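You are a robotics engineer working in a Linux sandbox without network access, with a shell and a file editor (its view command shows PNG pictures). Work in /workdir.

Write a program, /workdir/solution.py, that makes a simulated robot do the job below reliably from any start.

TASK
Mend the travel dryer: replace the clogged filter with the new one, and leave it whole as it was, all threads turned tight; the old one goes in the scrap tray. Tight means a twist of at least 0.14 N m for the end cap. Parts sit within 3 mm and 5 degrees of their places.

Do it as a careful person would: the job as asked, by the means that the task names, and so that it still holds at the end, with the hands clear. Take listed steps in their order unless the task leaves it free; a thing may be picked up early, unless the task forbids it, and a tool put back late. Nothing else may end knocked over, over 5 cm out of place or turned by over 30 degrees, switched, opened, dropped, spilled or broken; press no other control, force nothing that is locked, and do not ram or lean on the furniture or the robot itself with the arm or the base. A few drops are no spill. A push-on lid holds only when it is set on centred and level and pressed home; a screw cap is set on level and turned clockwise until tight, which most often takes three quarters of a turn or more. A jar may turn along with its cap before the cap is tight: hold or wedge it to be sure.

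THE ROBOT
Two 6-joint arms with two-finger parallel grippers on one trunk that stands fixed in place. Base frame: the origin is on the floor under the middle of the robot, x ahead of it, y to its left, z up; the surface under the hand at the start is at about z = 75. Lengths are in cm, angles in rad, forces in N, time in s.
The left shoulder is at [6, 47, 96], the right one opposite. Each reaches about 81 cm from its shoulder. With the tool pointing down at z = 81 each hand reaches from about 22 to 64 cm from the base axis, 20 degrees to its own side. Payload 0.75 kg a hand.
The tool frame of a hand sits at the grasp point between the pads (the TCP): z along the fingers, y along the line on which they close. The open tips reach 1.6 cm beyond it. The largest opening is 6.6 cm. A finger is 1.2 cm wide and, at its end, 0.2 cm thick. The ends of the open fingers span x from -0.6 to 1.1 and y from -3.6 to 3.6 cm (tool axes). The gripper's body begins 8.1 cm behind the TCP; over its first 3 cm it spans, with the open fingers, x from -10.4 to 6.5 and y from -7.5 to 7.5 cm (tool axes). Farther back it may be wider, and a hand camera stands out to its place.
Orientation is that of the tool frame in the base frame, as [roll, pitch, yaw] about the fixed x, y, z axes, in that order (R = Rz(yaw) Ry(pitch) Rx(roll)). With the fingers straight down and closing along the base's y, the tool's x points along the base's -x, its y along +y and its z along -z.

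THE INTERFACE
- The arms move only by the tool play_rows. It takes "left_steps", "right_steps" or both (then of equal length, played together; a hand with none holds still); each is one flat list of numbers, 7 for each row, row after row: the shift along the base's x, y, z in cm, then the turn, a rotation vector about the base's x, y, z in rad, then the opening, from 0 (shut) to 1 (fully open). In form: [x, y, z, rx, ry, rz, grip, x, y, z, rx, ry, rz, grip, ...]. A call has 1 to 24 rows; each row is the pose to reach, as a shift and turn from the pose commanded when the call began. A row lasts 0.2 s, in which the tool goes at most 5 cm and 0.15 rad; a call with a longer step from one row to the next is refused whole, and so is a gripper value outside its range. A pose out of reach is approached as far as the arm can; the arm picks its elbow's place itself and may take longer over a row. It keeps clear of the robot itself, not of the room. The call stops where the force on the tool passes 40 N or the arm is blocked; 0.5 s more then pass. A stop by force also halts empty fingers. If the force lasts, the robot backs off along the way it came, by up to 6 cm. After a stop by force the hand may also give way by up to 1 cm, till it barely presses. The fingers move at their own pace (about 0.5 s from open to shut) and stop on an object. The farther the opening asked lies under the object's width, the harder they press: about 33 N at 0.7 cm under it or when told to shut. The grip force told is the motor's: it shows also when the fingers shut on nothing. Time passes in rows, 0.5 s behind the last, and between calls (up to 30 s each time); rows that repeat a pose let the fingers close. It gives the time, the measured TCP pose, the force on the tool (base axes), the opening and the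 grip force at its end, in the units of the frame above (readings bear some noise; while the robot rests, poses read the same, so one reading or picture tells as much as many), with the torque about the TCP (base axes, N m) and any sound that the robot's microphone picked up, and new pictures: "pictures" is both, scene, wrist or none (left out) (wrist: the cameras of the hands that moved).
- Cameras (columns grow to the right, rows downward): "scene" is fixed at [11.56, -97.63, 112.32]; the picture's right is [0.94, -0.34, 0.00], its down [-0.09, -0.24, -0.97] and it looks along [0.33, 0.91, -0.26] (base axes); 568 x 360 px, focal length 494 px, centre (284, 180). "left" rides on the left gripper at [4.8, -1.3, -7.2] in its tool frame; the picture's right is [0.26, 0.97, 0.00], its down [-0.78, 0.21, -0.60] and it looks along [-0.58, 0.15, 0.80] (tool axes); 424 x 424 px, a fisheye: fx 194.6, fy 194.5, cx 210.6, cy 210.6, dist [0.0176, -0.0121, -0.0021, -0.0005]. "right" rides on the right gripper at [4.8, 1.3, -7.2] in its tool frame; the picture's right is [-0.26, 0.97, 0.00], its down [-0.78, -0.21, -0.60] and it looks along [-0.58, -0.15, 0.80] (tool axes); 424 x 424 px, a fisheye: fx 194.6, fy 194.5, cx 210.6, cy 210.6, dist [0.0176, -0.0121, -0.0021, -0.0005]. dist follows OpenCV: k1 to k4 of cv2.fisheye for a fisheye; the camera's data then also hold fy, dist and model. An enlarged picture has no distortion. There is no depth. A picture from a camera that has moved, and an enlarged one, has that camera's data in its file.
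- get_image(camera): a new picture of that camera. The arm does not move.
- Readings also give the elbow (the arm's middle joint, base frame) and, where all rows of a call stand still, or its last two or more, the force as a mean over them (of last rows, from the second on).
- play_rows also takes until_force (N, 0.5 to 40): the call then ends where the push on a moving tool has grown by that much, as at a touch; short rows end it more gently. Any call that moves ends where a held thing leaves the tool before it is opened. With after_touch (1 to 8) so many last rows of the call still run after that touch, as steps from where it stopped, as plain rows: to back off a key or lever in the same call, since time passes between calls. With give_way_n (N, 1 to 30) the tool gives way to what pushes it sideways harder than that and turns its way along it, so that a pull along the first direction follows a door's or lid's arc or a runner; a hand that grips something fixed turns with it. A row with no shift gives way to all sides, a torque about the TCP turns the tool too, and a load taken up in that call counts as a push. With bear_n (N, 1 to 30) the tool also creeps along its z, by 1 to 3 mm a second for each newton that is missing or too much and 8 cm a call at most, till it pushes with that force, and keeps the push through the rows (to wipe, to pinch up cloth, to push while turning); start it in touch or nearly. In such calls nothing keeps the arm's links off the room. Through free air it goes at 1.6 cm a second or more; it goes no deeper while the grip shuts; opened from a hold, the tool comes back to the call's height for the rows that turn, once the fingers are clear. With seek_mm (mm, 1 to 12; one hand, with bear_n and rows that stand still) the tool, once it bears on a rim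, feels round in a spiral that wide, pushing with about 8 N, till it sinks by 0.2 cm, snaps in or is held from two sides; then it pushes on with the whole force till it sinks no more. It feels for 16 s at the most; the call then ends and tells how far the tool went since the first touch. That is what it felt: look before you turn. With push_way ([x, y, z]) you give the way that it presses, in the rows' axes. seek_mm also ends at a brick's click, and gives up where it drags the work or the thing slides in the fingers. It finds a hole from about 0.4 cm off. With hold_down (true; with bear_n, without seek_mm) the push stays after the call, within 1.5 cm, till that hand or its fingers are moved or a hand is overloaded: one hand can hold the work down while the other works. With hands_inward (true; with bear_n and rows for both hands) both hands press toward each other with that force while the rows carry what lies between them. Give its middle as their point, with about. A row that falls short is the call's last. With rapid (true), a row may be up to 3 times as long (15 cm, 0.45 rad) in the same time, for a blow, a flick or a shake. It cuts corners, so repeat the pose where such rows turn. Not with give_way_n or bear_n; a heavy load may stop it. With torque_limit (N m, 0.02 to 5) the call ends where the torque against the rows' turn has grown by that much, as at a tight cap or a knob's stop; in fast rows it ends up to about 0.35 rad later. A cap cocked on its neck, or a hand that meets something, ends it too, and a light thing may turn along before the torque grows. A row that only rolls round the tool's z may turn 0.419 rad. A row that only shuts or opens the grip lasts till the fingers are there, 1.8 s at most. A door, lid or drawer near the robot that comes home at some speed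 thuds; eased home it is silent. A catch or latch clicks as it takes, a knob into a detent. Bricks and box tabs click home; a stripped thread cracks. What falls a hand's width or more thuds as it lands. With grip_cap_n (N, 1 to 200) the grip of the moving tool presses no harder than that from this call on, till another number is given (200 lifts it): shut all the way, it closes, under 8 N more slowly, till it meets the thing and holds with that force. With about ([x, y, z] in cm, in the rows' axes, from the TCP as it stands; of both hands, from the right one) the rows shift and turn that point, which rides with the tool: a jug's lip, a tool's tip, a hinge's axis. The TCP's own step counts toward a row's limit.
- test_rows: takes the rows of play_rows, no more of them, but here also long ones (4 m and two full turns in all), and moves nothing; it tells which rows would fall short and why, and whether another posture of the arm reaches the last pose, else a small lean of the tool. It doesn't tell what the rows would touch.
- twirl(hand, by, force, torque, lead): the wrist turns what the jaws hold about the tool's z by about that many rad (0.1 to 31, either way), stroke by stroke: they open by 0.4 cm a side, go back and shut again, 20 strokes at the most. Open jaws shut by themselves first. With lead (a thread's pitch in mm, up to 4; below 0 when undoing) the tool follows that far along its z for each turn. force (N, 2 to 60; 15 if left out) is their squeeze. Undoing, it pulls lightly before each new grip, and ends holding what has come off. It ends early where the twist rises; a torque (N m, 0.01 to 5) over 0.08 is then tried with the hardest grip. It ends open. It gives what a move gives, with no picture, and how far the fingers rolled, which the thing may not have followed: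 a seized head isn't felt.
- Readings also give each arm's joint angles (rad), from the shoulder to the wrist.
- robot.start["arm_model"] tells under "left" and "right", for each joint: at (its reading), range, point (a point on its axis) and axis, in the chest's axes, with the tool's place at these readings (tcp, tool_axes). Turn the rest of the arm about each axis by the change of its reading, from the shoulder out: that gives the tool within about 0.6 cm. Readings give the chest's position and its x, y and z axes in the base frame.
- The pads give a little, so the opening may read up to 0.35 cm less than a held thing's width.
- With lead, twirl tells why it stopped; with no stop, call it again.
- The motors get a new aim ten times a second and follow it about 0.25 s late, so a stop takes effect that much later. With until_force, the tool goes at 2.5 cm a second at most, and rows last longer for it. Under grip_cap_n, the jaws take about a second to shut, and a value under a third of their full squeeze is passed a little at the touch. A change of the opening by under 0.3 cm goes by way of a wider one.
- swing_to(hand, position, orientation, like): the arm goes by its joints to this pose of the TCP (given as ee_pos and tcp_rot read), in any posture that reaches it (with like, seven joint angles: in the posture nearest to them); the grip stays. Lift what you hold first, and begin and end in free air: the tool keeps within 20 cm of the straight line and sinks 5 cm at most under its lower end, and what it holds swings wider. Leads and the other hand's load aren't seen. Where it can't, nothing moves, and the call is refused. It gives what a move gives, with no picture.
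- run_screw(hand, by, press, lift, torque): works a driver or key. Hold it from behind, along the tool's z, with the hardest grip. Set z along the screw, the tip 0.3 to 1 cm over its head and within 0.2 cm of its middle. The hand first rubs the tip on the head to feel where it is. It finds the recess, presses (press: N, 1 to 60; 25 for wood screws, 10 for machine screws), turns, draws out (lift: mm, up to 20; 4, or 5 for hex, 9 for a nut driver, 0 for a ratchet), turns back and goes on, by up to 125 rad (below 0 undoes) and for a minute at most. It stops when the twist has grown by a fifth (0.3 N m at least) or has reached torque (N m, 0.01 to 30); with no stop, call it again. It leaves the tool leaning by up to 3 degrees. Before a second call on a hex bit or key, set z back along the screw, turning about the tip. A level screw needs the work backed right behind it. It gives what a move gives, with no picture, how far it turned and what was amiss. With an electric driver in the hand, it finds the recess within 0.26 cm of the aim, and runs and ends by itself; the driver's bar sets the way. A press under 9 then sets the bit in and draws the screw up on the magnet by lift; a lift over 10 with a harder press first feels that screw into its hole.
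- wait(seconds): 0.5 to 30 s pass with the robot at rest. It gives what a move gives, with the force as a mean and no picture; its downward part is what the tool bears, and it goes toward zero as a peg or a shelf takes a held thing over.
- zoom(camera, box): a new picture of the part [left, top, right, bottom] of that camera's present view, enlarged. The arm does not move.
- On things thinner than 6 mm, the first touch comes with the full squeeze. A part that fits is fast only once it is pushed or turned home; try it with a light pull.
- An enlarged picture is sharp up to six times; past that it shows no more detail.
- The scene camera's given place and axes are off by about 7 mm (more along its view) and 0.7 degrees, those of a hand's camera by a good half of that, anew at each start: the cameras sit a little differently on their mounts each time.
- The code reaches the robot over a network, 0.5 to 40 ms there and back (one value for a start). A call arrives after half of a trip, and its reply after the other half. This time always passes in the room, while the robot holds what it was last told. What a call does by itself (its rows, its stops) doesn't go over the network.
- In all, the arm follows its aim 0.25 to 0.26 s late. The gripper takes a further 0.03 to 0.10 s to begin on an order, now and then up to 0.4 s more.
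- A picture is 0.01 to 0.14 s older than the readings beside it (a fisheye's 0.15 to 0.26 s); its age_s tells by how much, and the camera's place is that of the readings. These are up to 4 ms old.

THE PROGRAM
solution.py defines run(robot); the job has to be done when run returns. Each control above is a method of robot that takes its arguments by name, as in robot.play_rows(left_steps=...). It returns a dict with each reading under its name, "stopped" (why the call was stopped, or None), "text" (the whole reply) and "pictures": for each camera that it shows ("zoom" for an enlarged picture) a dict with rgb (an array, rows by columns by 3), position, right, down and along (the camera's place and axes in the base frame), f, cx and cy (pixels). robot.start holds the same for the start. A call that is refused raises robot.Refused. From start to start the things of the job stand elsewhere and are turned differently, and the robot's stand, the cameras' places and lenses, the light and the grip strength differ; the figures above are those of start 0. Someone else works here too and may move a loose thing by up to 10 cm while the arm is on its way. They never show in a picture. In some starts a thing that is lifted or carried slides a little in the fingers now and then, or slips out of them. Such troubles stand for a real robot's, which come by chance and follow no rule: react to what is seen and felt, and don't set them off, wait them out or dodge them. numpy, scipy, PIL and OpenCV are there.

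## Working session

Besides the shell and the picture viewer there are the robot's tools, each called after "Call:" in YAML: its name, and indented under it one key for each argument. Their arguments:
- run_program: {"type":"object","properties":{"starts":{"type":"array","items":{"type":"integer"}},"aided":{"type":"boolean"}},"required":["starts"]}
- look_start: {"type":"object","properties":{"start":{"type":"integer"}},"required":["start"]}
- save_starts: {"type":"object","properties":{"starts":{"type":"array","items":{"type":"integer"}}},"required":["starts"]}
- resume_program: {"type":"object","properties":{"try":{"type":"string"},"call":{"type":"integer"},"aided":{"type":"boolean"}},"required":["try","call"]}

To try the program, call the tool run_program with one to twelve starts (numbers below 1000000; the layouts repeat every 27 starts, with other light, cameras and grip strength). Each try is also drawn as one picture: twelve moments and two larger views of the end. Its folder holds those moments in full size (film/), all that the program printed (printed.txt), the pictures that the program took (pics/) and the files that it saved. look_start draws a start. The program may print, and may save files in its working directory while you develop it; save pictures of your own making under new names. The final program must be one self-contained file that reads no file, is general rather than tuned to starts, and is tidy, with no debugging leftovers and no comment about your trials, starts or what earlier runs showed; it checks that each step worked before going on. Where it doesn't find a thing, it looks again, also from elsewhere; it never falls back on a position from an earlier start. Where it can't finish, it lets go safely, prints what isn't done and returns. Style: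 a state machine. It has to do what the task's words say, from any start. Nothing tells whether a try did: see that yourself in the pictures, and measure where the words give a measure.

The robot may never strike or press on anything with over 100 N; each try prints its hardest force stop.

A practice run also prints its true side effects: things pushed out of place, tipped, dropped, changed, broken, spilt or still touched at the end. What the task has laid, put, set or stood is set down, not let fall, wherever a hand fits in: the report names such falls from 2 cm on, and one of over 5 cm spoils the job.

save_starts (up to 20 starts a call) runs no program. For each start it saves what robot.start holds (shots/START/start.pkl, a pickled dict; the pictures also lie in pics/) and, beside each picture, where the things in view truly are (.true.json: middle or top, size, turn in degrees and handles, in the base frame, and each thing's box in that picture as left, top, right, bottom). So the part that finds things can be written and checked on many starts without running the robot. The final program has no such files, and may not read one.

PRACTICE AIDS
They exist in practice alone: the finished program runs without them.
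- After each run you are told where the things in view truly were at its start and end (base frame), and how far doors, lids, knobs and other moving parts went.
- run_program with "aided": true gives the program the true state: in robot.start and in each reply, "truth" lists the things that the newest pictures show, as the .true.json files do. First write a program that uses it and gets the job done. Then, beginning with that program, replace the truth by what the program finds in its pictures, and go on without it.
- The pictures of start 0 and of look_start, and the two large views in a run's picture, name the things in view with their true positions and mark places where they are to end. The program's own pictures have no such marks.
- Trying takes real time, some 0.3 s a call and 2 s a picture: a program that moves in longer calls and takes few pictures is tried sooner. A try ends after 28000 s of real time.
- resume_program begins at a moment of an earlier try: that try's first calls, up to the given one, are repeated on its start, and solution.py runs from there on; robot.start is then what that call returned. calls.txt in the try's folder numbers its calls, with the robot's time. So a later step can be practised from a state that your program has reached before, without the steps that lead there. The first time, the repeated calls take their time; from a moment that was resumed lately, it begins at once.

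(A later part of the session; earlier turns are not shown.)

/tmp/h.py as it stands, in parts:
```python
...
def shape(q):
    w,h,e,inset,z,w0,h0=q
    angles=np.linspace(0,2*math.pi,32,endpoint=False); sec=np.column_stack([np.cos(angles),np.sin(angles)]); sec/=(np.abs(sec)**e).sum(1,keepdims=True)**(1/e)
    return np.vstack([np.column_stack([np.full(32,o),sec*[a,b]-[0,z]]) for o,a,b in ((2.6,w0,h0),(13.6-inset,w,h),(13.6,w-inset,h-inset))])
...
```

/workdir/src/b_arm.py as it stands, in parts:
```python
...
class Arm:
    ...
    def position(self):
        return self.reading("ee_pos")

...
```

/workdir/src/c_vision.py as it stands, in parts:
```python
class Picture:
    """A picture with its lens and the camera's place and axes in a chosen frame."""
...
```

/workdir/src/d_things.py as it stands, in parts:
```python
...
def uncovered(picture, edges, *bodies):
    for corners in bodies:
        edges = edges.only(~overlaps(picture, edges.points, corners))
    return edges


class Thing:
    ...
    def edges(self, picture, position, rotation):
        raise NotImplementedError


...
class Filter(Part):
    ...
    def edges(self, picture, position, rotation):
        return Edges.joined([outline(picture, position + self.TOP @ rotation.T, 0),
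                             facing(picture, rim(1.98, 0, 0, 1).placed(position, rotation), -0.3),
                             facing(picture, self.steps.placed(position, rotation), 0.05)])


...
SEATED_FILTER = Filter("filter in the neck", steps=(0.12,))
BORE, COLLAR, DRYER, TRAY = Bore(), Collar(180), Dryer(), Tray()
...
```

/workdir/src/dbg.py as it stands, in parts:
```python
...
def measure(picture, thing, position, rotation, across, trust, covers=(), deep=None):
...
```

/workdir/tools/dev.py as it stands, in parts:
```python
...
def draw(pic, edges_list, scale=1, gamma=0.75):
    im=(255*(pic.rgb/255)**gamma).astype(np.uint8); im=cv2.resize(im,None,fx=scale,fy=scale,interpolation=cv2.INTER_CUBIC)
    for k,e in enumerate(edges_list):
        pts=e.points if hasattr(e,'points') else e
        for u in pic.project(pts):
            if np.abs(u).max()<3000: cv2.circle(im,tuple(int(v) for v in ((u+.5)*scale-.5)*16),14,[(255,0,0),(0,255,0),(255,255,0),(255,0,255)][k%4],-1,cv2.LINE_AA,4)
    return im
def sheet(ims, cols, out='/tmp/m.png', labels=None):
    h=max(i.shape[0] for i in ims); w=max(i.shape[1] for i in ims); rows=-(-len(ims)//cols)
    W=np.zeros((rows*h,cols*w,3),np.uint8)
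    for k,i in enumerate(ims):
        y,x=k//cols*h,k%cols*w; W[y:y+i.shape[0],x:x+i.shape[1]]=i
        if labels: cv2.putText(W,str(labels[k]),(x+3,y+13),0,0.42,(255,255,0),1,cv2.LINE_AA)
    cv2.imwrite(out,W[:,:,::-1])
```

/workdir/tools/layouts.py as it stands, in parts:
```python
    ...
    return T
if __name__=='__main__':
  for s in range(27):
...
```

```bash
cd /workdir; for s in 5 9 14 17; do echo == $s; grep -n -B4 "^Trouble" runs/023_start$s/printed.txt | cut -c1-190; grep -E "^[a-z_]+ #" runs/023_start$s/printed.txt | awk '{printf "%s %s %s; ", $1,$2,$3}'; echo; done
```

```text
== 5
27-  #15 see filter in the neck: [46.8   1.47 93.12] d=[ 0.52  0.13 -0.28] tilt=[ 8.1 -0.3] share=0.31 true [30.6, 21.7, 76.5] y-97 t0
28-  #15 see empty neck: [42.99  0.5  93.31] d=[-0.8   0.25  1.51] tilt=[-0.5  2.4] share=0.31 true [32.9, 7.0, 83.4] y-39 t0
29-  #15 see empty neck: [43.3   3.15 93.09] d=[-0.4   0.24  1.29] tilt=[-2.   0.5] share=0.25 true [32.9, 7.0, 83.4] y-39 t0
30-  #15 see empty neck: [47.59  0.63 92.36] d=[-0.03  0.13  0.56] tilt=[ 2.4 -3.1] share=0.26 true [32.9, 7.0, 83.4] y-39 t0
31:Trouble: something lies askew on the dryer
--
147-hold #182 t=361
148-  #185 see filter in the neck: [30.58 10.41 93.07] d=[ 0.07  0.06 -0.2 ] tilt=[3.2 1.1] share=0.57 true [29.7, 9.8, 91.9] y-98 t0
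149-  #185 see filter in the neck: [31.27 10.2  92.75] d=[-0.52  0.06 -0.52] tilt=[0.6 0.2] share=0.27 true [29.7, 9.8, 91.9] y-98 t0
150-  #185 see filter in the neck: [30.7   9.44 95.08] d=[0.29 0.36 1.81] tilt=[-1.3 -1.8] share=0.30 true [29.7, 9.8, 91.9] y-98 t0
151:Trouble: the filter in the neck is not where it was
--
224-put_on_dryer #256 t=508 mesh cage end cap
225-hold #256 t=508
226-  #259 see mesh cage: [30.6  10.19 93.88] d=[ 0.03 -0.05  0.31] tilt=[-3.4 -5.9] share=0.57 true [29.8, 9.7, 92.8] y-54 t0
227-  #259 see mesh cage: [30.46 12.41 95.7 ] d=[ 0.11 -0.32  2.14] tilt=[-0.5 -1.1] share=0.27 true [29.8, 9.7, 92.8] y-54 t0
228:Trouble: the mesh cage is not where it was
prepare #0 t=0; take_stock #5 t=8; find_dryer #5 t=8; find_part #8 t=11; recover #15 t=36; take_stock #21 t=57; find_dryer #21 t=57; unscrew_cap #26 t=69; hold #26 t=69; take_cap #38 t=95; take_cap #52 t=127; take_cap #66 t=159; park #82 t=195; remove_cage #90 t=209; hold #90 t=209; park #103 t=228; remove_old_filter #111 t=242; release #112 t=245; find_tray #116 t=255; scrap_old_filter #127 t=272; insert_new_filter #138 t=290; put_on_dryer #148 t=306; hold #148 t=306; put_cage_back #172 t=346; put_on_dryer #182 t=361; hold #182 t=361; recover #185 t=365; release #187 t=374; take_stock #193 t=386; find_dryer #193 t=386; park #198 t=388; put_cage_back #209 t=427; put_on_dryer #219 t=446; hold #219 t=446; put_cap_back #244 t=490; put_on_dryer #256 t=508; hold #256 t=508; 
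== 9
prepare #0 t=0; take_stock #5 t=8; find_dryer #5 t=8; find_part #8 t=11; unscrew_cap #13 t=26; hold #13 t=26; take_cap #25 t=50; take_cap #41 t=85; take_cap #55 t=116; park #73 t=154; remove_cage #81 t=168; hold #81 t=168; park #96 t=189; remove_old_filter #104 t=203; release #105 t=206; find_tray #109 t=214; scrap_old_filter #121 t=233; insert_new_filter #133 t=254; put_on_dryer #143 t=268; hold #143 t=268; put_cage_back #171 t=319; put_on_dryer #183 t=335; hold #183 t=335; put_cap_back #199 t=360; put_on_dryer #213 t=379; hold #213 t=379; tighten_cap #224 t=399; take_cap #229 t=418; take_cap #245 t=455; finish #260 t=485; release #261 t=488; 
== 14
121-hold #173 t=328
122-  #176 see filter in the neck: [24.85 10.25 95.35] d=[ 0.21 -0.34  1.9 ] tilt=[  6.9 -14.8] share=0.68 true [24.8, 10.5, 91.9] y-64 t0
123-  #176 see filter in the neck: [25.05  9.82 95.04] d=[-0.38  0.25  1.59] tilt=[ 1.2 -0.5] share=0.34 true [24.8, 10.5, 91.9] y-64 t0
124-  #176 see filter in the neck: [25.47 10.73 95.51] d=[-0.41 -0.09  2.06] tilt=[ 0.4 -2. ] share=0.26 true [24.8, 10.5, 91.9] y-64 t0
125:Trouble: the filter in the neck is not where it was
--
171-    lean right [ 3.2 -1.   0. ] [23.68 10.65 92.36]
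172-  #218 see dryer: [23.83 10.83 92.3 ] d=[ 0.16  0.19 -0.07] tilt=[ 0.5 -1.7] share=0.72 yaw=-82 true [25.2, 6.7, 83.4] y-84 t0
173-    #222 t=445 r {'grip_cap_n': 200} p=[25.43 -0.3  87.58] F=[3.9, 3.3, -1.0] T=[0.05, 0.23, 0.23] w=2.97 gf=26.3 j6=0.709 
174-  #224 see filter in the neck: [24.73 10.59 93.46] d=[0.1  0.01 0.01] tilt=[2.3 1.2] share=0.59 true [24.8, 10.6, 91.9] y-64 t0
175:Trouble: the filter in the neck is not where it was
prepare #0 t=0; take_stock #5 t=8; find_dryer #5 t=8; find_part #8 t=11; unscrew_cap #13 t=25; hold #13 t=25; take_cap #24 t=50; take_cap #40 t=84; take_cap #54 t=117; park #70 t=153; remove_cage #78 t=168; hold #78 t=168; park #87 t=183; remove_old_filter #95 t=198; release #96 t=201; find_tray #100 t=210; scrap_old_filter #115 t=231; insert_new_filter #125 t=250; put_on_dryer #136 t=266; hold #136 t=266; put_cage_back #163 t=313; put_on_dryer #173 t=328; hold #173 t=328; recover #176 t=332; release #178 t=340; take_stock #184 t=353; find_dryer #184 t=353; park #192 t=379; put_cage_back #203 t=405; put_on_dryer #212 t=422; hold #212 t=422; recover #224 t=448; release #226 t=454; take_stock #232 t=467; find_dryer #232 t=467; park #237 t=469; put_cage_back #249 t=515; put_on_dryer #262 t=536; hold #262 t=536; put_cap_back #287 t=581; put_on_dryer #299 t=598; hold #299 t=598; tighten_cap #318 t=625; take_cap #323 t=643; take_cap #337 t=680; finish #353 t=710; release #354 t=713; 
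== 17
58-  #97 see scrap tray: [ 31.87 -12.49  75.25] d=[ 0.09 -0.25 -0.15] tilt=[ 0.1 -0.3] share=0.94 true [32.1, -10.3, 76.4] y-83 t0
59-  #99 see filter in the neck: [27.06 16.64 92.7 ] d=[ 0.06  0.17 -0.46] tilt=[ -6.5 -12.2] share=0.66 true [27.0, 35.1, 76.5] y88 t0
60-  #99 see filter in the neck: [32.85 18.46 91.99] d=[ 1.38  1.46 -1.18] tilt=[-1.8  3.6] share=0.47 true [27.0, 35.1, 76.5] y88 t0
61-  #99 see filter in the neck: [28.02 18.7  92.27] d=[ 0.32  1.18 -0.89] tilt=[-2.2  1.9] share=0.57 true [27.0, 35.1, 76.5] y88 t0
62:Trouble: the clogged filter is not where it was
--
88-  #116 see scrap tray: [ 32.08 -12.18  75.14] d=[-0.01 -0.1  -0.26] tilt=[0.1 0.2] share=0.89 true [32.1, -10.3, 76.4] y-83 t0
89-  #118 see filter in the neck: [27.19 16.73 92.71] d=[ 0.33  0.83 -0.69] tilt=[ -6.7 -12.2] share=0.61 true [27.0, 35.1, 76.5] y88 t0
90-  #118 see filter in the neck: [27.7  18.28 92.95] d=[ 0.4   0.68 -0.45] tilt=[ 3.5 -0.1] share=0.59 true [27.0, 35.1, 76.5] y88 t0
91-  #118 see filter in the neck: [28.32 22.47 93.41] d=[-0.05  0.58  0.01] tilt=[-3.3  7.3] share=0.58 true [27.0, 35.1, 76.5] y88 t0
92:Trouble: the clogged filter is not where it was
--
118-  #135 see scrap tray: [ 32.09 -12.19  75.17] d=[ 0.   -0.09 -0.23] tilt=[-0.1  0.3] share=0.91 true [32.1, -10.3, 76.4] y-83 t0
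119-  #137 see filter in the neck: [27.15 16.7  92.54] d=[ 0.39  0.85 -0.86] tilt=[ -7.4 -12.3] share=0.64 true [27.0, 35.1, 76.5] y88 t0
120-  #137 see filter in the neck: [31.94 17.2  93.07] d=[ 0.66  0.38 -0.33] tilt=[3.3 2.7] share=0.49 true [27.0, 35.1, 76.5] y88 t0
121-  #137 see filter in the neck: [27.56 18.11 92.92] d=[ 0.46  0.78 -0.48] tilt=[4.5 1.3] share=0.57 true [27.0, 35.1, 76.5] y88 t0
122:Trouble: the clogged filter is not where it was
prepare #0 t=0; take_stock #5 t=8; find_dryer #5 t=8; find_part #8 t=11; unscrew_cap #13 t=24; hold #13 t=24; take_cap #25 t=48; take_cap #39 t=79; take_cap #51 t=109; park #65 t=142; remove_cage #73 t=157; hold #73 t=157; park #82 t=171; remove_old_filter #90 t=186; release #91 t=189; find_tray #95 t=197; recover #99 t=203; take_stock #106 t=220; find_dryer #106 t=220; remove_old_filter #113 t=241; release #114 t=247; find_tray #114 t=247; recover #118 t=254; take_stock #125 t=271; find_dryer #125 t=271; remove_old_filter #132 t=292; release #133 t=298; find_tray #133 t=298; 
```

```bash
cd /workdir; cat > tools/fits.py <<'E'
#!/usr/bin/env python3
"""fits.py cols size run:n[.k] ... [-r] [-f]: draws logged fits (call number n, k-th fit of it; default the best); -r raw; -f refit"""
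exec(open('/workdir/tools/dev.py').read())
THINGS={t.name:t for t in globals().values() if isinstance(t,Thing)}
_L={}
def loadlog(run):
    if run not in _L: _L[run]=pickle.load(open(sorted(glob.glob(f'/workdir/runs/{run}/log.pkl') or glob.glob(f'/workdir/runs/{run}*/log.pkl'))[0],'rb'))
    return _L[run]
def loadfits(run): return loadlog(run)['fits']
def pic_of(f):
    d=dict(f['data']); d['rgb']=cv2.imdecode(f['png'],1); return Picture(d,f['place'],f['axes'])
def pick(spec):
    run,n=spec.split(':'); run=run.replace('s','_start') if '_' not in run else run
    fs=[f for f in loadfits(run) if f['n']==int(n.split('.')[0])]
    return fs[int(n.split('.')[1])] if '.' in n else max(fs,key=lambda f:f['fit'][2])
if __name__=='__main__':
    a=sys.argv[1:]; raw='-r' in a; refit='-f' in a; a=[x for x in a if x[0]!='-']
    cols=int(a[0]); size=int(a[1]); ims=[]; lab=[]
    for spec in a[2:]:
        f=pick(spec); p=pic_of(f); th=THINGS[f['thing']]; pos,rot,sh=f['fit']
        if refit:
            r=measure(p,th,*f['args']); pos,rot,sh=r.position,r.rotation,r.share
        e=uncovered(p,th.edges(p,pos,rot),*f['args'][4])
        ims.append(draw(p,[] if raw else [e],size/p.rgb.shape[1])); lab.append(f"{spec} {f['thing']} {sh:.2f} {np.degrees(rot[:2,2]).round(1)}")
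    sheet(ims,cols,labels=lab)
E
sed -n 1,16p runs/023_start5/printed.txt | cut -c1-150; python3 tools/fits.py 3 560 023s5:185 023s5:259 023s14:176 023s14:224 023s17:99 023s5:7
```

```text
prepare #0 t=0
  calibrate right True [ 4.92  1.16 -6.72]
  calibrate left True [ 4.85 -1.23 -6.74]
take_stock #5 t=8
find_dryer #5 t=8
  #8 see dryer: [43.64  1.65 90.76] d=[ 1.64 -1.35 -1.04] tilt=[-1.7  1.2] share=0.44 yaw=140 true [32.9, 7.0, 83.4] y-39 t0
  #8 see dryer: [41.61  1.96 91.78] d=[ 0.25 -0.48 -0.02] tilt=[0.9 0.4] share=0.14 yaw=128 true [32.9, 7.0, 83.4] y-39 t0
  #8 see dryer: [45.2   0.33 90.65] d=[ 2.67 -3.33 -1.15] tilt=[-2.   1.9] share=0.54 yaw=140 true [32.9, 7.0, 83.4] y-39 t0
  #8 see dryer: [39.89  1.81 90.94] d=[-0.75 -0.19 -0.86] tilt=[-3.  -3.8] share=0.13 yaw=118 true [32.9, 7.0, 83.4] y-39 t0
  #8 see dryer: [43.97  3.87 90.25] d=[ 1.02 -0.53 -1.55] tilt=[-0.4  1.7] share=0.14 yaw=154 true [32.9, 7.0, 83.4] y-39 t0
find_part #8 t=11 new filter
  #11 see new filter: [31.09 25.34 78.07] d=[ 0.   -0.02  0.07] tilt=[ 0.3 -5.2] share=0.69 true [30.6, 21.7, 76.5] y-97 t0
  #13 see end cap: [44.75  1.17 95.67] d=[-0.36  0.09  1.47] tilt=[0.2 0.9] share=0.16 true [29.9, 9.5, 92.5] y-39 t0
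  #13 see mesh cage: [44.14  3.1  92.61] d=[ 0.44  0.18 -1.09] tilt=[-4.4 -0.8] share=0.40 
  #13 see mesh cage: [43.53  1.35 93.62] d=[ 0.08 -0.15 -0.08] tilt=[-1.7 -1.5] share=0.41 
  #13 see mesh cage: [44.27 -1.19 91.67] d=[ 0.82 -0.19 -2.03] tilt=[-3.3  0.9] share=0.39 Traceback (most recent call last):
  File "/workdir/tools/fits.py", line 20, in <module>
    f=pick(spec); p=pic_of(f); th=THINGS[f['thing']]; pos,rot,sh=f['fit']
  File "/workdir/tools/fits.py", line 15, in pick
    return fs[int(n.split('.')[1])] if '.' in n else max(fs,key=lambda f:f['fit'][2])
                                                     ~~~^^^^^^^^^^^^^^^^^^^^^^^^^^^^^
ValueError: max() iterable argument is empty
```

View /tmp/m.png

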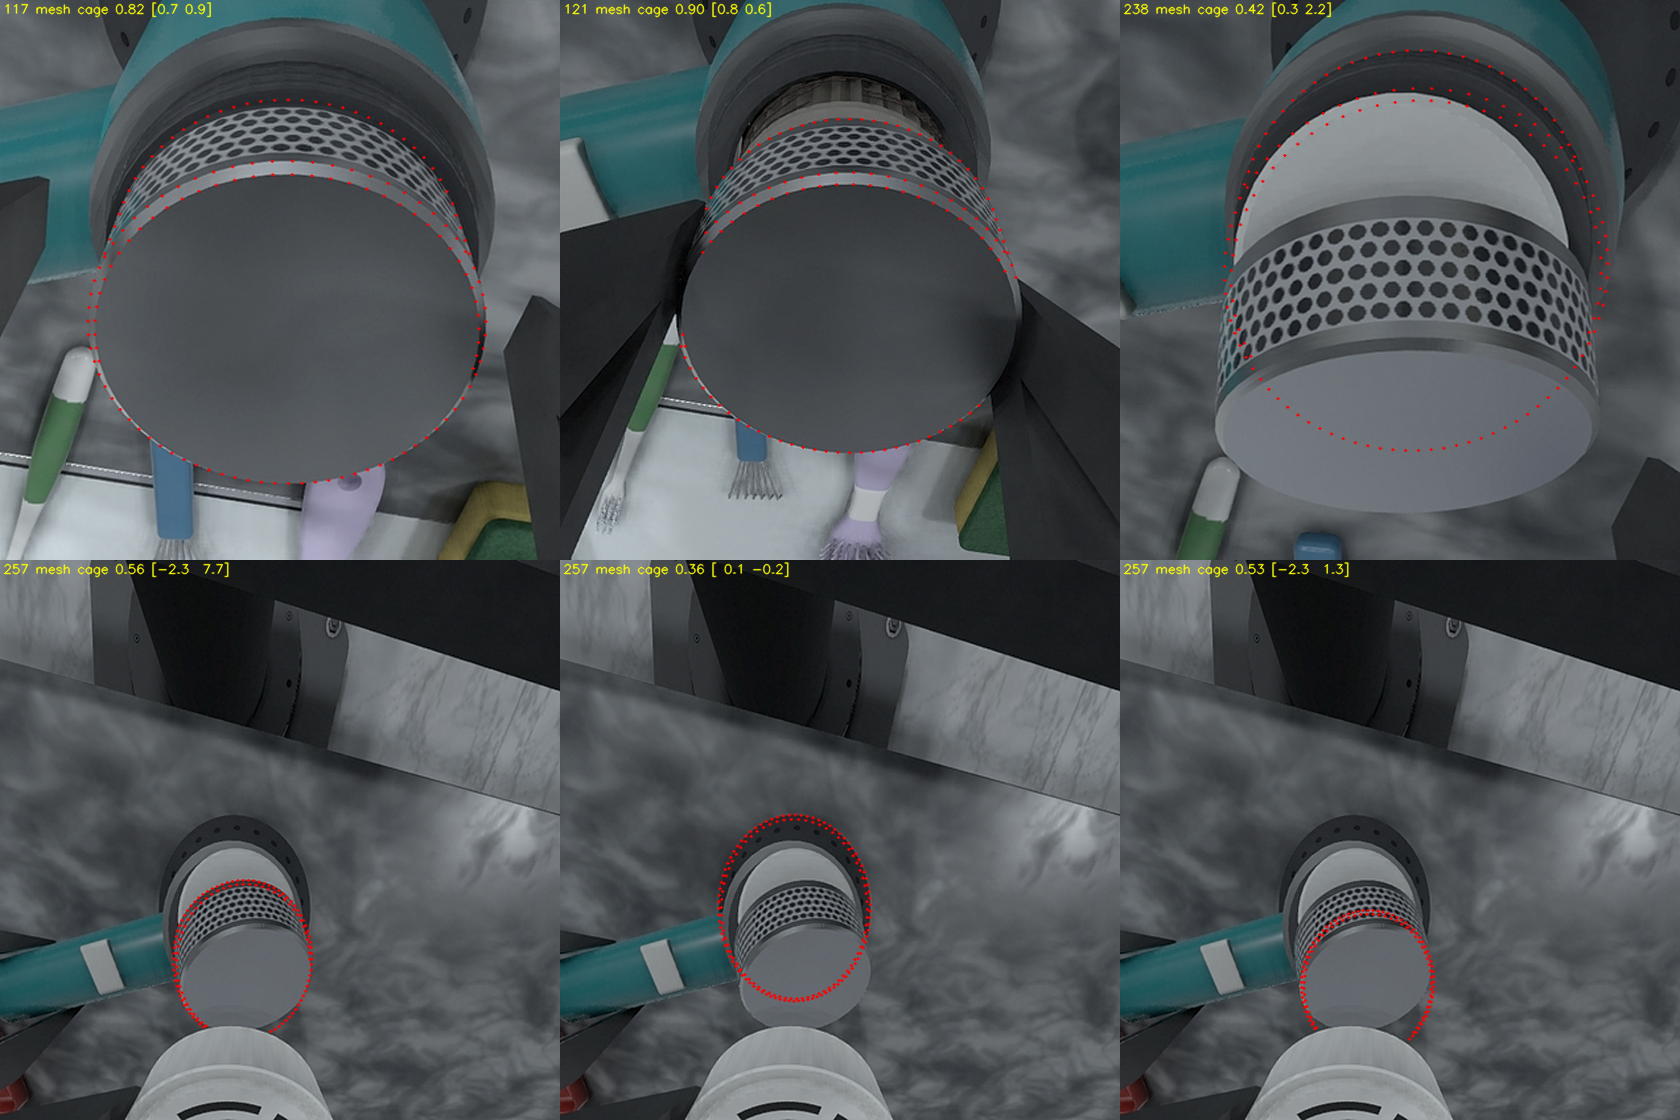

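```bash
cd /workdir; python3 tools/fits.py 3 540 023s5:185 023s5:259 023s14:176 023s14:224 023s17:99 023s5:8
```

```text
(no output)
```

View /tmp/m.png

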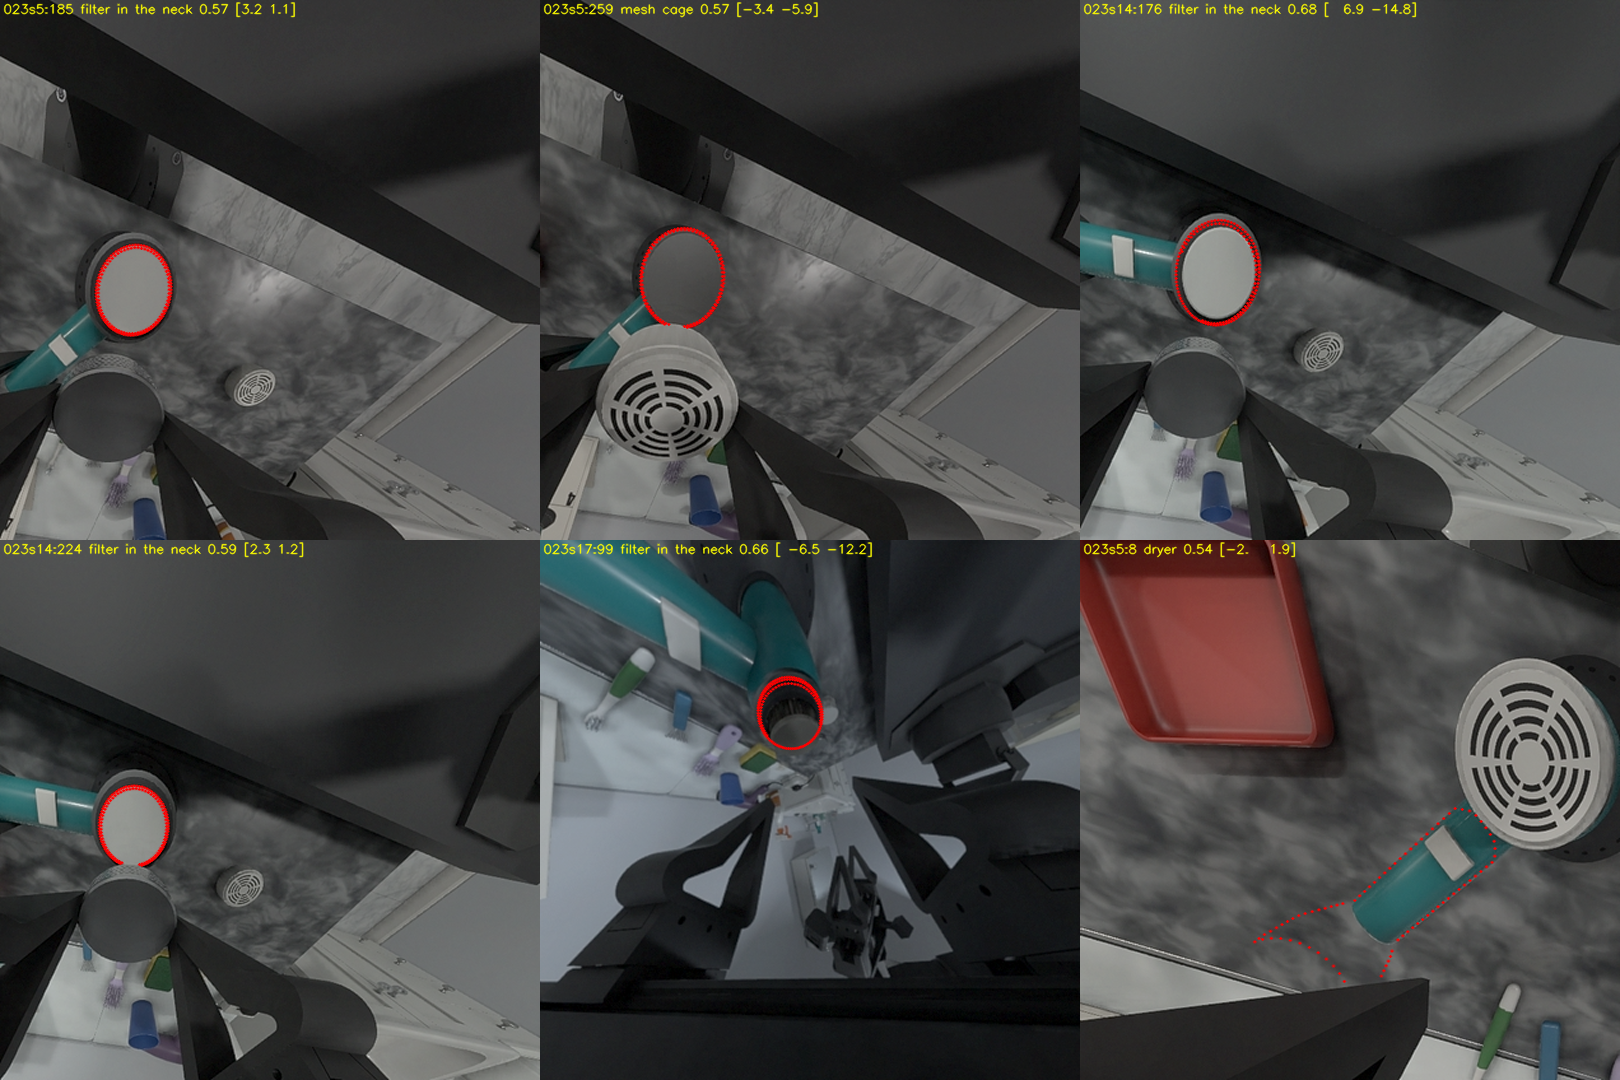

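```bash
cd /workdir; for s in 5 9 14; do sed -n '/^remove_old_filter/,/^insert_new/p' runs/023_start$s/printed.txt | grep -v "load True" | cut -c1-135 | head -22; done; python3 - <<'E'
import sys; __name__='m'
exec(open('/workdir/tools/fits.py').read())
ims=[]
for k in (0,2):
    f=pick(f'023s17:99.{k}'); p=pic_of(f); print(p.place,f['args'][0],p.focal)
    im=draw(p,[SEATED_FILTER.edges(p,*f['fit'][:2])],4,0.6); ims.append(im[340:760,580:1000])
ims.append(draw(p,[],4,0.6)[340:760,580:1000])
for s in ('023s9:113','023s9:115','023s9:117'):
    f=pick(s); p=pic_of(f); ims.append(draw(p,[SEATED_FILTER.edges(p,*f['fit'][:2])],1,0.6))
sheet(ims,3)
E
```

```text
remove_old_filter #111 t=242
release #112 t=245
    #116 t=255 r swing_to p=[ 30.14 -31.83 106.46] F=[5.7, 3.4, 2.7] T=[0.0, -0.08, 0.1] w=6.59 gf=0.0 j6=0.541 
find_tray #116 t=255
  #118 see scrap tray: [ 32.01 -12.53  76.78] d=[ 0.1  -0.7   1.38] tilt=[-0.5 -1.3] share=0.84 true [30.5, -14.8, 76.4] y-75 t0
  #120 see filter in the neck: [29.55  9.96 93.61] d=[ 0.   -0.13  0.35] tilt=[ 1.2 -2.7] share=0.67 true [30.6, 21.7, 76.5] y-97 t0
    lean right [-1.9 -4.6  0.1] [29.66  9.72 93.59]
  #122 see filter in the neck: [29.73  9.67 93.6 ] d=[ 0.07 -0.05  0.02] tilt=[-0.2 -0. ] share=0.86 true [30.6, 21.7, 76.5] y-97 t0
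  #124 see filter in the neck: [29.75  9.68 93.59] d=[ 0.02  0.01 -0.02] tilt=[-0.1 -0.1] share=0.83 true [30.6, 21.7, 76.5] y-97 t0
    #125 t=269 r {'grip_cap_n': 24} p=[29.53  9.38 94.09] F=[2.4, 4.5, -0.4] T=[0.06, -0.06, 0.0] w=4.04 gf=21.7 j6=-0.024 
  #127 see clogged filter: [29.68  9.71 97.68] d=[ 0.01 -0.01  0.02] tilt=[ 0.1 -0.5] share=0.92 true [29.7, 9.9, 96.0] y-43 t0
scrap_old_filter #127 t=272
  #130 see scrap tray: [ 30.59 -14.55  75.48] d=[-0.26 -0.24  0.08] tilt=[-1.8 -0.3] share=0.91 true [30.5, -14.8, 76.4] y-75 t0
  #132 see clogged filter: [ 30.42 -14.57  82.68] d=[-0.01 -0.01  0.  ] tilt=[ 0.2 -0.5] share=0.80 true [30.0, -14.4, 81.1] y-55 t2
    #134 t=283 r {'bear_n': 4, 'push_way': [0, 0, -1]} p=[ 30.67 -14.6   78.92] F=[-2.6, -2.4, 7.5] T=[0.02, -0.06, -0.08] w=4.04 gf=21
  #137 see clogged filter: [ 30.93 -14.35  78.45] d=[ 0.03 -0.02  0.  ] tilt=[-1.7 -0.3] share=0.87 true [30.4, -14.1, 76.9] y-54 t0
insert_new_filter #138 t=290
remove_old_filter #104 t=203
release #105 t=206
    #109 t=214 r swing_to p=[ 29.81 -32.04 106.04] F=[-1.6, 0.9, -4.8] T=[-0.02, -0.04, -0.09] w=6.61 gf=0.0 j6=0.541 
find_tray #109 t=214
  #111 see scrap tray: [ 46.77 -13.07  74.48] d=[ 0.2   0.07 -0.92] tilt=[0.2 0. ] share=0.72 true [46.0, -10.0, 76.4] y-68 t0
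  #114 see filter in the neck: [36.33 13.13 93.01] d=[ 0.28  0.45 -0.19] tilt=[2.1 2.9] share=0.70 true [36.3, 34.1, 76.5] y-113 t0
    lean right [ 0.7 -1.5 -0. ] [36.56 13.43 93.05]
  #116 see filter in the neck: [36.56 13.45 93.  ] d=[-0.    0.01 -0.04] tilt=[-1.2  0.1] share=0.86 true [36.3, 34.1, 76.5] y-113 t0
  #118 see filter in the neck: [36.46 13.46 93.01] d=[-0.06  0.01  0.01] tilt=[-0.4 -0.1] share=0.92 true [36.3, 34.1, 76.5] y-113 t0
    #119 t=230 r {'grip_cap_n': 24} p=[36.1  12.65 93.37] F=[-3.6, -6.4, -0.6] T=[0.13, -0.02, 0.02] w=4.07 gf=21.7 j6=0.002 
  #121 see clogged filter: [36.57 13.55 95.45] d=[-0.01 -0.05 -0.06] tilt=[0.5 1.5] share=0.92 true [36.3, 13.2, 94.3] y-144 t2
scrap_old_filter #121 t=233
  #124 see scrap tray: [46.39 -9.31 75.23] d=[ 0.27 -0.31 -0.17] tilt=[ 0.8 -0.1] share=0.59 true [46.0, -10.0, 76.4] y-68 t0
  #126 see clogged filter: [46.42 -9.4  82.16] d=[ 0.01  0.02 -0.04] tilt=[-0.4 -0.6] share=0.95 true [46.5, -9.8, 80.9] y-169 t0
    #128 t=244 r {'bear_n': 4, 'push_way': [0, 0, -1]} p=[46.17 -9.93 78.6 ] F=[-4.5, -3.6, 7.9] T=[-0.08, 0.17, 0.07] w=4.02 gf=20.5 j
  #131 see clogged filter: [46.8  -9.29 78.14] d=[-0.01  0.05 -0.03] tilt=[ 0.2 -0.8] share=0.87 true [46.9, -9.7, 76.9] y-168 t0
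insert_new_filter #133 t=254
remove_old_filter #95 t=198
release #96 t=201
    #100 t=210 r swing_to p=[ 29.81 -31.99 106.  ] F=[-0.8, 0.4, -5.3] T=[-0.04, -0.11, -0.04] w=6.58 gf=0.1 j6=0.555 
find_tray #100 t=210
  #102 see scrap tray: [ 40.33 -15.93  75.64] d=[-0.05 -0.18  0.24] tilt=[ 0.3 -0.8] share=0.84 true [38.2, -15.4, 76.4] y-86 t0
  #104 see filter in the neck: [25.18 10.86 93.33] d=[ 0.05  0.15 -0.12] tilt=[-2.4 -1.3] share=0.69 true [36.7, -1.4, 76.5] y-111 t0
    lean right [-1.   0.4  0. ] [24.93 10.73 93.29]
  #106 see filter in the neck: [24.87 10.82 93.37] d=[-0.06  0.08  0.08] tilt=[-0.2  0.9] share=0.86 true [36.7, -1.4, 76.5] y-111 t0
  #108 see filter in the neck: [24.87 10.82 93.39] d=[ 0.   -0.02  0.01] tilt=[-0.1  0.4] share=0.80 true [36.7, -1.4, 76.5] y-111 t0
  #110 see filter in the neck: [24.83 10.81 93.35] d=[-0.04 -0.02 -0.05] tilt=[0.2 0.1] share=0.89 true [36.7, -1.4, 76.5] y-111 t0
  #112 see filter in the neck: [24.86 10.93 93.4 ] d=[0.03 0.12 0.05] tilt=[-0.  -0.3] share=0.84 true [36.7, -1.4, 76.5] y-111 t0
    #113 t=228 r {'grip_cap_n': 24} p=[24.73 10.43 93.83] F=[-3.1, -6.2, -0.3] T=[0.16, -0.06, -0.03] w=4.06 gf=25.6 j6=0.007 
  #115 see clogged filter: [24.88 10.79 96.3 ] d=[-0.04 -0.12 -0.  ] tilt=[0.1 0.5] share=0.85 true [24.8, 10.4, 94.8] y-84 t1
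scrap_old_filter #115 t=231
  #117 see scrap tray: [ 38.16 -15.17  75.42] d=[-0.28 -0.3   0.02] tilt=[0.2 0.7] share=0.90 true [38.2, -15.4, 76.4] y-86 t0
  #119 see clogged filter: [ 38.2  -15.28  82.8 ] d=[ 0.02  0.01 -0.03] tilt=[0.  0.1] share=0.89 true [38.2, -15.6, 81.4] y-113 t0
    #121 t=242 r {'bear_n': 4, 'push_way': [0, 0, -1]} p=[ 38.3  -14.99  78.74] F=[-1.3, -1.1, 10.6] T=[-0.14, 0.22, 0.05] w=4.06 gf=25
  #124 see clogged filter: [ 38.64 -14.75  78.27] d=[ 0.03 -0.06 -0.02] tilt=[0.2 0.2] share=0.92 true [38.6, -15.1, 76.9] y-112 t0
insert_new_filter #125 t=250
[ 23.781  10.188 100.092] [27.003 16.472 93.166] [98.8 98.8]
[ 23.781  10.188 100.092] [27.704 17.523 93.166] [98.8 98.8]Traceback (most recent call last):
  File "<stdin>", line 9, in <module>
  File "<string>", line 15, in pick
ValueError: max() iterable argument is empty
```

View /tmp/m.png

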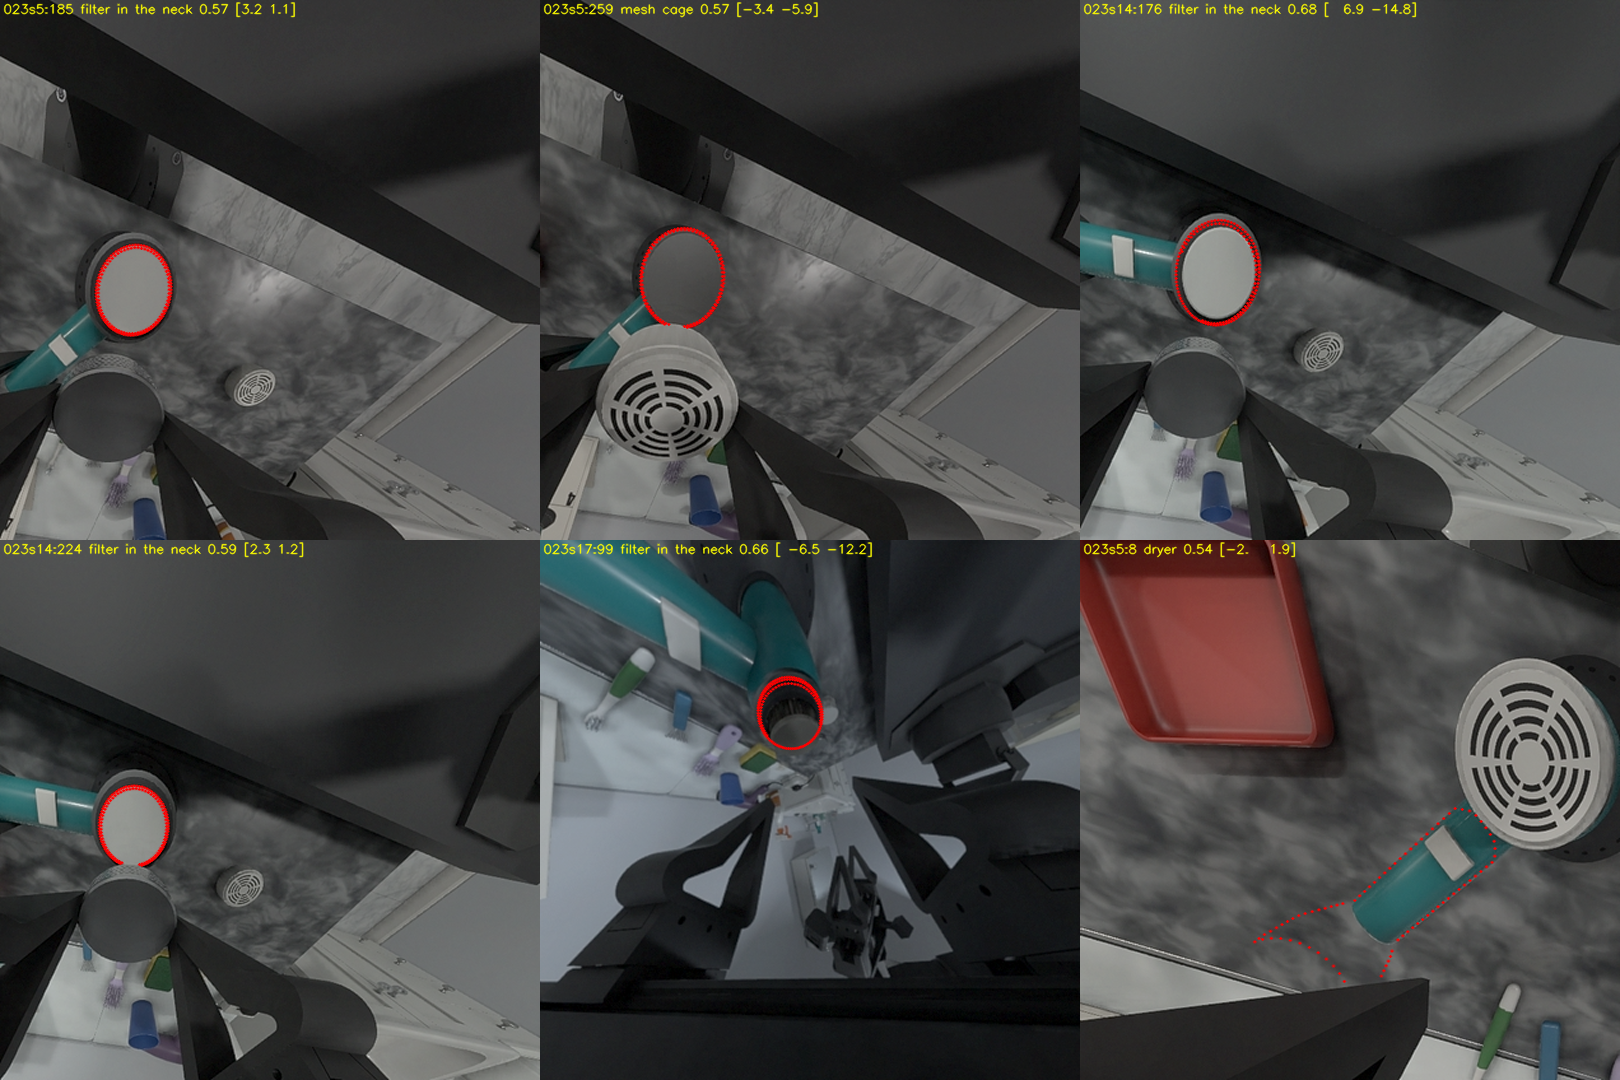

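```bash
cd /workdir; python3 - <<'E'
import pickle,glob,numpy as np
for r in sorted(glob.glob('runs/023*')):
    d=pickle.load(open(r+'/log.pkl','rb')); box={n:kw['box'] for n,c,kw,_ in d['log'] if c=='zoom'}
    seen=set(); out=[]
    for f in d['fits']:
        if f['n'] in box and f['n'] not in seen:
            seen.add(f['n']); b=box[f['n']]; out.append(((b[2]-b[0])//2,int(f['data']['f']),int(np.hypot((b[0]+b[2])/2-212,(b[1]+b[3])/2-212))))
    print(sorted(set(out))[::4])
    best={}
    for f in d['fits']:
        if f['thing']=='dryer': best[f['n']]=max(best.get(f['n'],(0,)),(round(f['fit'][2],2),int(f['data']['f'])))
    print(best)
E
```

```text
[(36, 240, 174), (54, 659, 50), (56, 645, 45), (60, 602, 44), (62, 562, 53), (64, 562, 35), (65, 553, 35), (66, 525, 50), (68, 220, 181), (70, 211, 159), (70, 491, 50), (72, 472, 51), (74, 306, 114), (77, 276, 114), (77, 450, 36), (79, 433, 37), (80, 419, 39), (80, 426, 37), (81, 421, 32), (82, 361, 72), (82, 420, 29), (84, 360, 64), (87, 290, 92), (93, 304, 67)]
{8: (0.71, 188), 16: (0.69, 300), 19: (0.7, 295), 141: (0.72, 308), 144: (0.63, 284), 187: (0.41, 211), 188: (0.45, 222), 189: (0.44, 211), 192: (0.62, 220), 215: (0.65, 306), 218: (0.72, 276), 235: (0.41, 213), 236: (0.43, 225), 237: (0.73, 194), 265: (0.72, 301), 268: (0.65, 280)}
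[(36, 593, 144), (67, 522, 48), (72, 210, 152), (74, 193, 130), (82, 98, 129), (88, 294, 89), (97, 287, 62), (104, 98, 108)]
{8: (0.81, 98), 17: (0.66, 300), 20: (0.64, 332), 109: (0.44, 209), 110: (0.45, 219), 111: (0.79, 190), 128: (0.43, 210), 129: (0.42, 220), 130: (0.79, 193)}
[(36, 449, 160), (57, 623, 52), (58, 635, 38), (64, 565, 33), (65, 545, 46), (66, 536, 45), (69, 529, 19), (71, 338, 108), (72, 468, 53), (74, 340, 100), (76, 323, 104), (76, 459, 33), (83, 158, 115), (87, 349, 58), (88, 201, 155), (90, 336, 57), (96, 298, 60), (101, 267, 62)]
{8: (0.54, 378), 24: (0.66, 201), 31: (0.66, 338), 33: (0.52, 323), 152: (0.67, 333), 154: (0.75, 338), 196: (0.47, 209), 197: (0.48, 329), 198: (0.78, 311), 222: (0.64, 341), 224: (0.63, 340)}
[(36, 690, 125), (52, 731, 29), (54, 694, 35), (58, 625, 43), (60, 607, 41), (62, 577, 46), (62, 610, 16), (66, 537, 39), (67, 534, 37), (69, 508, 39), (73, 497, 21), (74, 458, 45), (76, 470, 22), (77, 468, 16), (78, 458, 15), (79, 455, 14), (81, 431, 25), (88, 393, 12), (92, 328, 54)]
{8: (0.75, 169), 16: (0.75, 308), 19: (0.72, 314), 147: (0.81, 301), 149: (0.72, 295)}
```

```bash
cd /workdir; cat > /tmp/t3.py <<'E'
import sys; __name__='m'
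exec(open('/workdir/tools/fits.py').read())
ims=[];lab=[]
for s in (5,9,14,17):
    F=[f for f in loadfits(f'023_start{s}') if f['thing']=='dryer']
    for n in sorted({f['n'] for f in F}):
        f=max([f for f in F if f['n']==n],key=lambda f:f['fit'][2]); p=pic_of(f)
        r=measure(p,DRYER,*f['args']); e=uncovered(p,DRYER.edges(p,r.position,r.rotation),*f['args'][4])
        print(s,n,round(r.share,2),round(r.merit,2),{k:(round(v,2),int((e.group==k).sum())) for k,v in r.shares.items()},r.position.round(1))
        if (s,n) in ((5,33),(5,196),(14,187),(14,192),(17,109),(17,20)): ims.append(draw(p,[e],1.2)); lab.append((s,n))
sheet(ims,3,labels=lab)
E
python3 /tmp/t3.py
```

```text
5 8 0.54 0.46 {0: (0.85, 48), 1: (0.05, 21), 2: (0.08, 12)} [45.2  0.3 90.6]
5 24 0.66 0.59 {0: (0.75, 59), 1: (0.25, 17), 2: (0.86, 7)} [31.2 11.8 91.1]
5 31 0.66 0.53 {0: (0.67, 30), 1: (0.59, 37), 2: (0.78, 18)} [31.7  9.9 94. ]
5 33 0.52 0.46 {0: (0.49, 37), 1: (0.49, 37), 2: (0.67, 18)} [31.8  9.8 93.4]
5 152 0.67 0.57 {0: (0.74, 38), 1: (0.49, 43), 2: (0.94, 18)} [30.7 10.3 92.9]
5 154 0.75 0.61 {0: (0.77, 35), 1: (0.58, 31), 2: (1.0, 18)} [30.3  9.8 93. ]
5 196 0.47 0.41 {0: (0.84, 49), 1: (0.13, 30), 2: (0.06, 18)} [44.1 -1.  91.5]
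5 197 0.48 0.41 {0: (0.86, 49), 1: (0.1, 30), 2: (0.06, 17)} [44.  -1.1 91.7]
5 198 0.78 0.71 {0: (0.82, 49), 1: (0.62, 22), 2: (1.0, 9)} [30.1 10.  91.8]
5 222 0.64 0.57 {0: (0.64, 33), 1: (0.51, 39), 2: (0.94, 18)} [31.2 10.7 92.9]
5 224 0.63 0.56 {0: (0.53, 36), 1: (0.56, 36), 2: (1.0, 18)} [31.2 10.4 93.1]
9 8 0.75 0.66 {0: (0.87, 60), 1: (0.56, 16), 2: (0.25, 8)} [35.8 13.  91. ]
9 16 0.75 0.68 {0: (0.59, 29), 1: (0.75, 36), 2: (1.0, 18)} [36.9 13.9 92.4]
9 19 0.72 0.56 {0: (0.47, 36), 1: (0.85, 34), 2: (0.94, 18)} [36.6 13.6 91.9]
9 147 0.81 0.73 {0: (0.62, 29), 1: (0.89, 36), 2: (0.94, 18)} [36.7 13.9 92.8]
9 149 0.72 0.62 {0: (0.5, 36), 1: (0.88, 33), 2: (0.89, 18)} [36.5 13.8 92.1]
14 8 0.71 0.64 {0: (0.74, 53), 1: (0.59, 27), 2: (0.85, 13)} [24.7 10.4 93. ]
14 16 0.69 0.61 {0: (0.73, 30), 1: (0.5, 36), 2: (1.0, 18)} [23.8 11.  91.6]
14 19 0.7 0.63 {0: (0.68, 37), 1: (0.61, 31), 2: (0.89, 18)} [24.1 10.7 91.6]
14 141 0.72 0.65 {0: (0.68, 34), 1: (0.84, 31), 2: (0.61, 18)} [23.7 10.2 91.4]
14 144 0.63 0.58 {0: (0.5, 36), 1: (0.7, 34), 2: (0.78, 18)} [24.  10.7 92.4]
14 187 0.41 0.36 {0: (0.72, 46), 1: (0.13, 31), 2: (0.11, 18)} [26.1 -6.  92. ]
14 188 0.45 0.38 {0: (0.82, 45), 1: (0.1, 31), 2: (0.11, 18)} [26.  -6.8 91.6]
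14 189 0.44 0.39 {0: (0.8, 46), 1: (0.12, 32), 2: (0.06, 18)} [26.  -6.4 92.1]
14 192 0.62 0.56 {0: (0.51, 37), 1: (0.61, 36), 2: (0.88, 16)} [24.6 10.8 92.3]
14 215 0.65 0.59 {0: (0.59, 29), 1: (0.69, 36), 2: (0.67, 18)} [23.7 10.6 92.2]
14 218 0.72 0.59 {0: (0.56, 36), 1: (0.82, 34), 2: (0.83, 18)} [23.8 10.8 92.3]
14 235 0.41 0.37 {0: (0.72, 46), 1: (0.16, 31), 2: (0.06, 17)} [26.3 -6.5 91.9]
14 236 0.43 0.37 {0: (0.77, 44), 1: (0.16, 32), 2: (0.06, 18)} [26.2 -6.9 91.6]
14 237 0.73 0.65 {0: (0.62, 45), 1: (0.85, 26), 2: (0.91, 12)} [24.4 10.7 92.9]
14 265 0.72 0.62 {0: (0.59, 29), 1: (0.8, 36), 2: (0.78, 18)} [23.7 10.7 92.1]
14 268 0.65 0.56 {0: (0.53, 36), 1: (0.68, 34), 2: (0.83, 18)} [23.8 10.8 92.1]
17 8 0.81 0.7 {0: (0.87, 60), 1: (0.5, 10), 2: (0.67, 3)} [28.4 18.9 91.2]
17 17 0.66 0.6 {0: (0.66, 29), 1: (0.56, 36), 2: (0.89, 18)} [25.7 17.7 89.8]
17 20 0.64 0.55 {0: (0.66, 35), 1: (0.49, 34), 2: (0.89, 18)} [25.9 18.2 90.8]
17 109 0.44 0.36 {0: (0.84, 46), 1: (0.06, 31), 2: (0.11, 17)} [32.7  2.6 91.4]
17 110 0.45 0.37 {0: (0.86, 45), 1: (0.09, 32), 2: (0.06, 17)} [32.9  1.9 91.2]
17 111 0.79 0.66 {0: (0.76, 46), 1: (0.75, 26), 2: (1.0, 11)} [27.4 19.  91.7]
17 128 0.43 0.35 {0: (0.8, 45), 1: (0.09, 32), 2: (0.11, 17)} [32.6  2.7 91.3]
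17 129 0.42 0.36 {0: (0.82, 45), 1: (0.09, 31), 2: (0.0, 17)} [32.8  1.7 91.2]
17 130 0.79 0.68 {0: (0.76, 45), 1: (0.76, 25), 2: (1.0, 12)} [27.4 19.  91.7]
```

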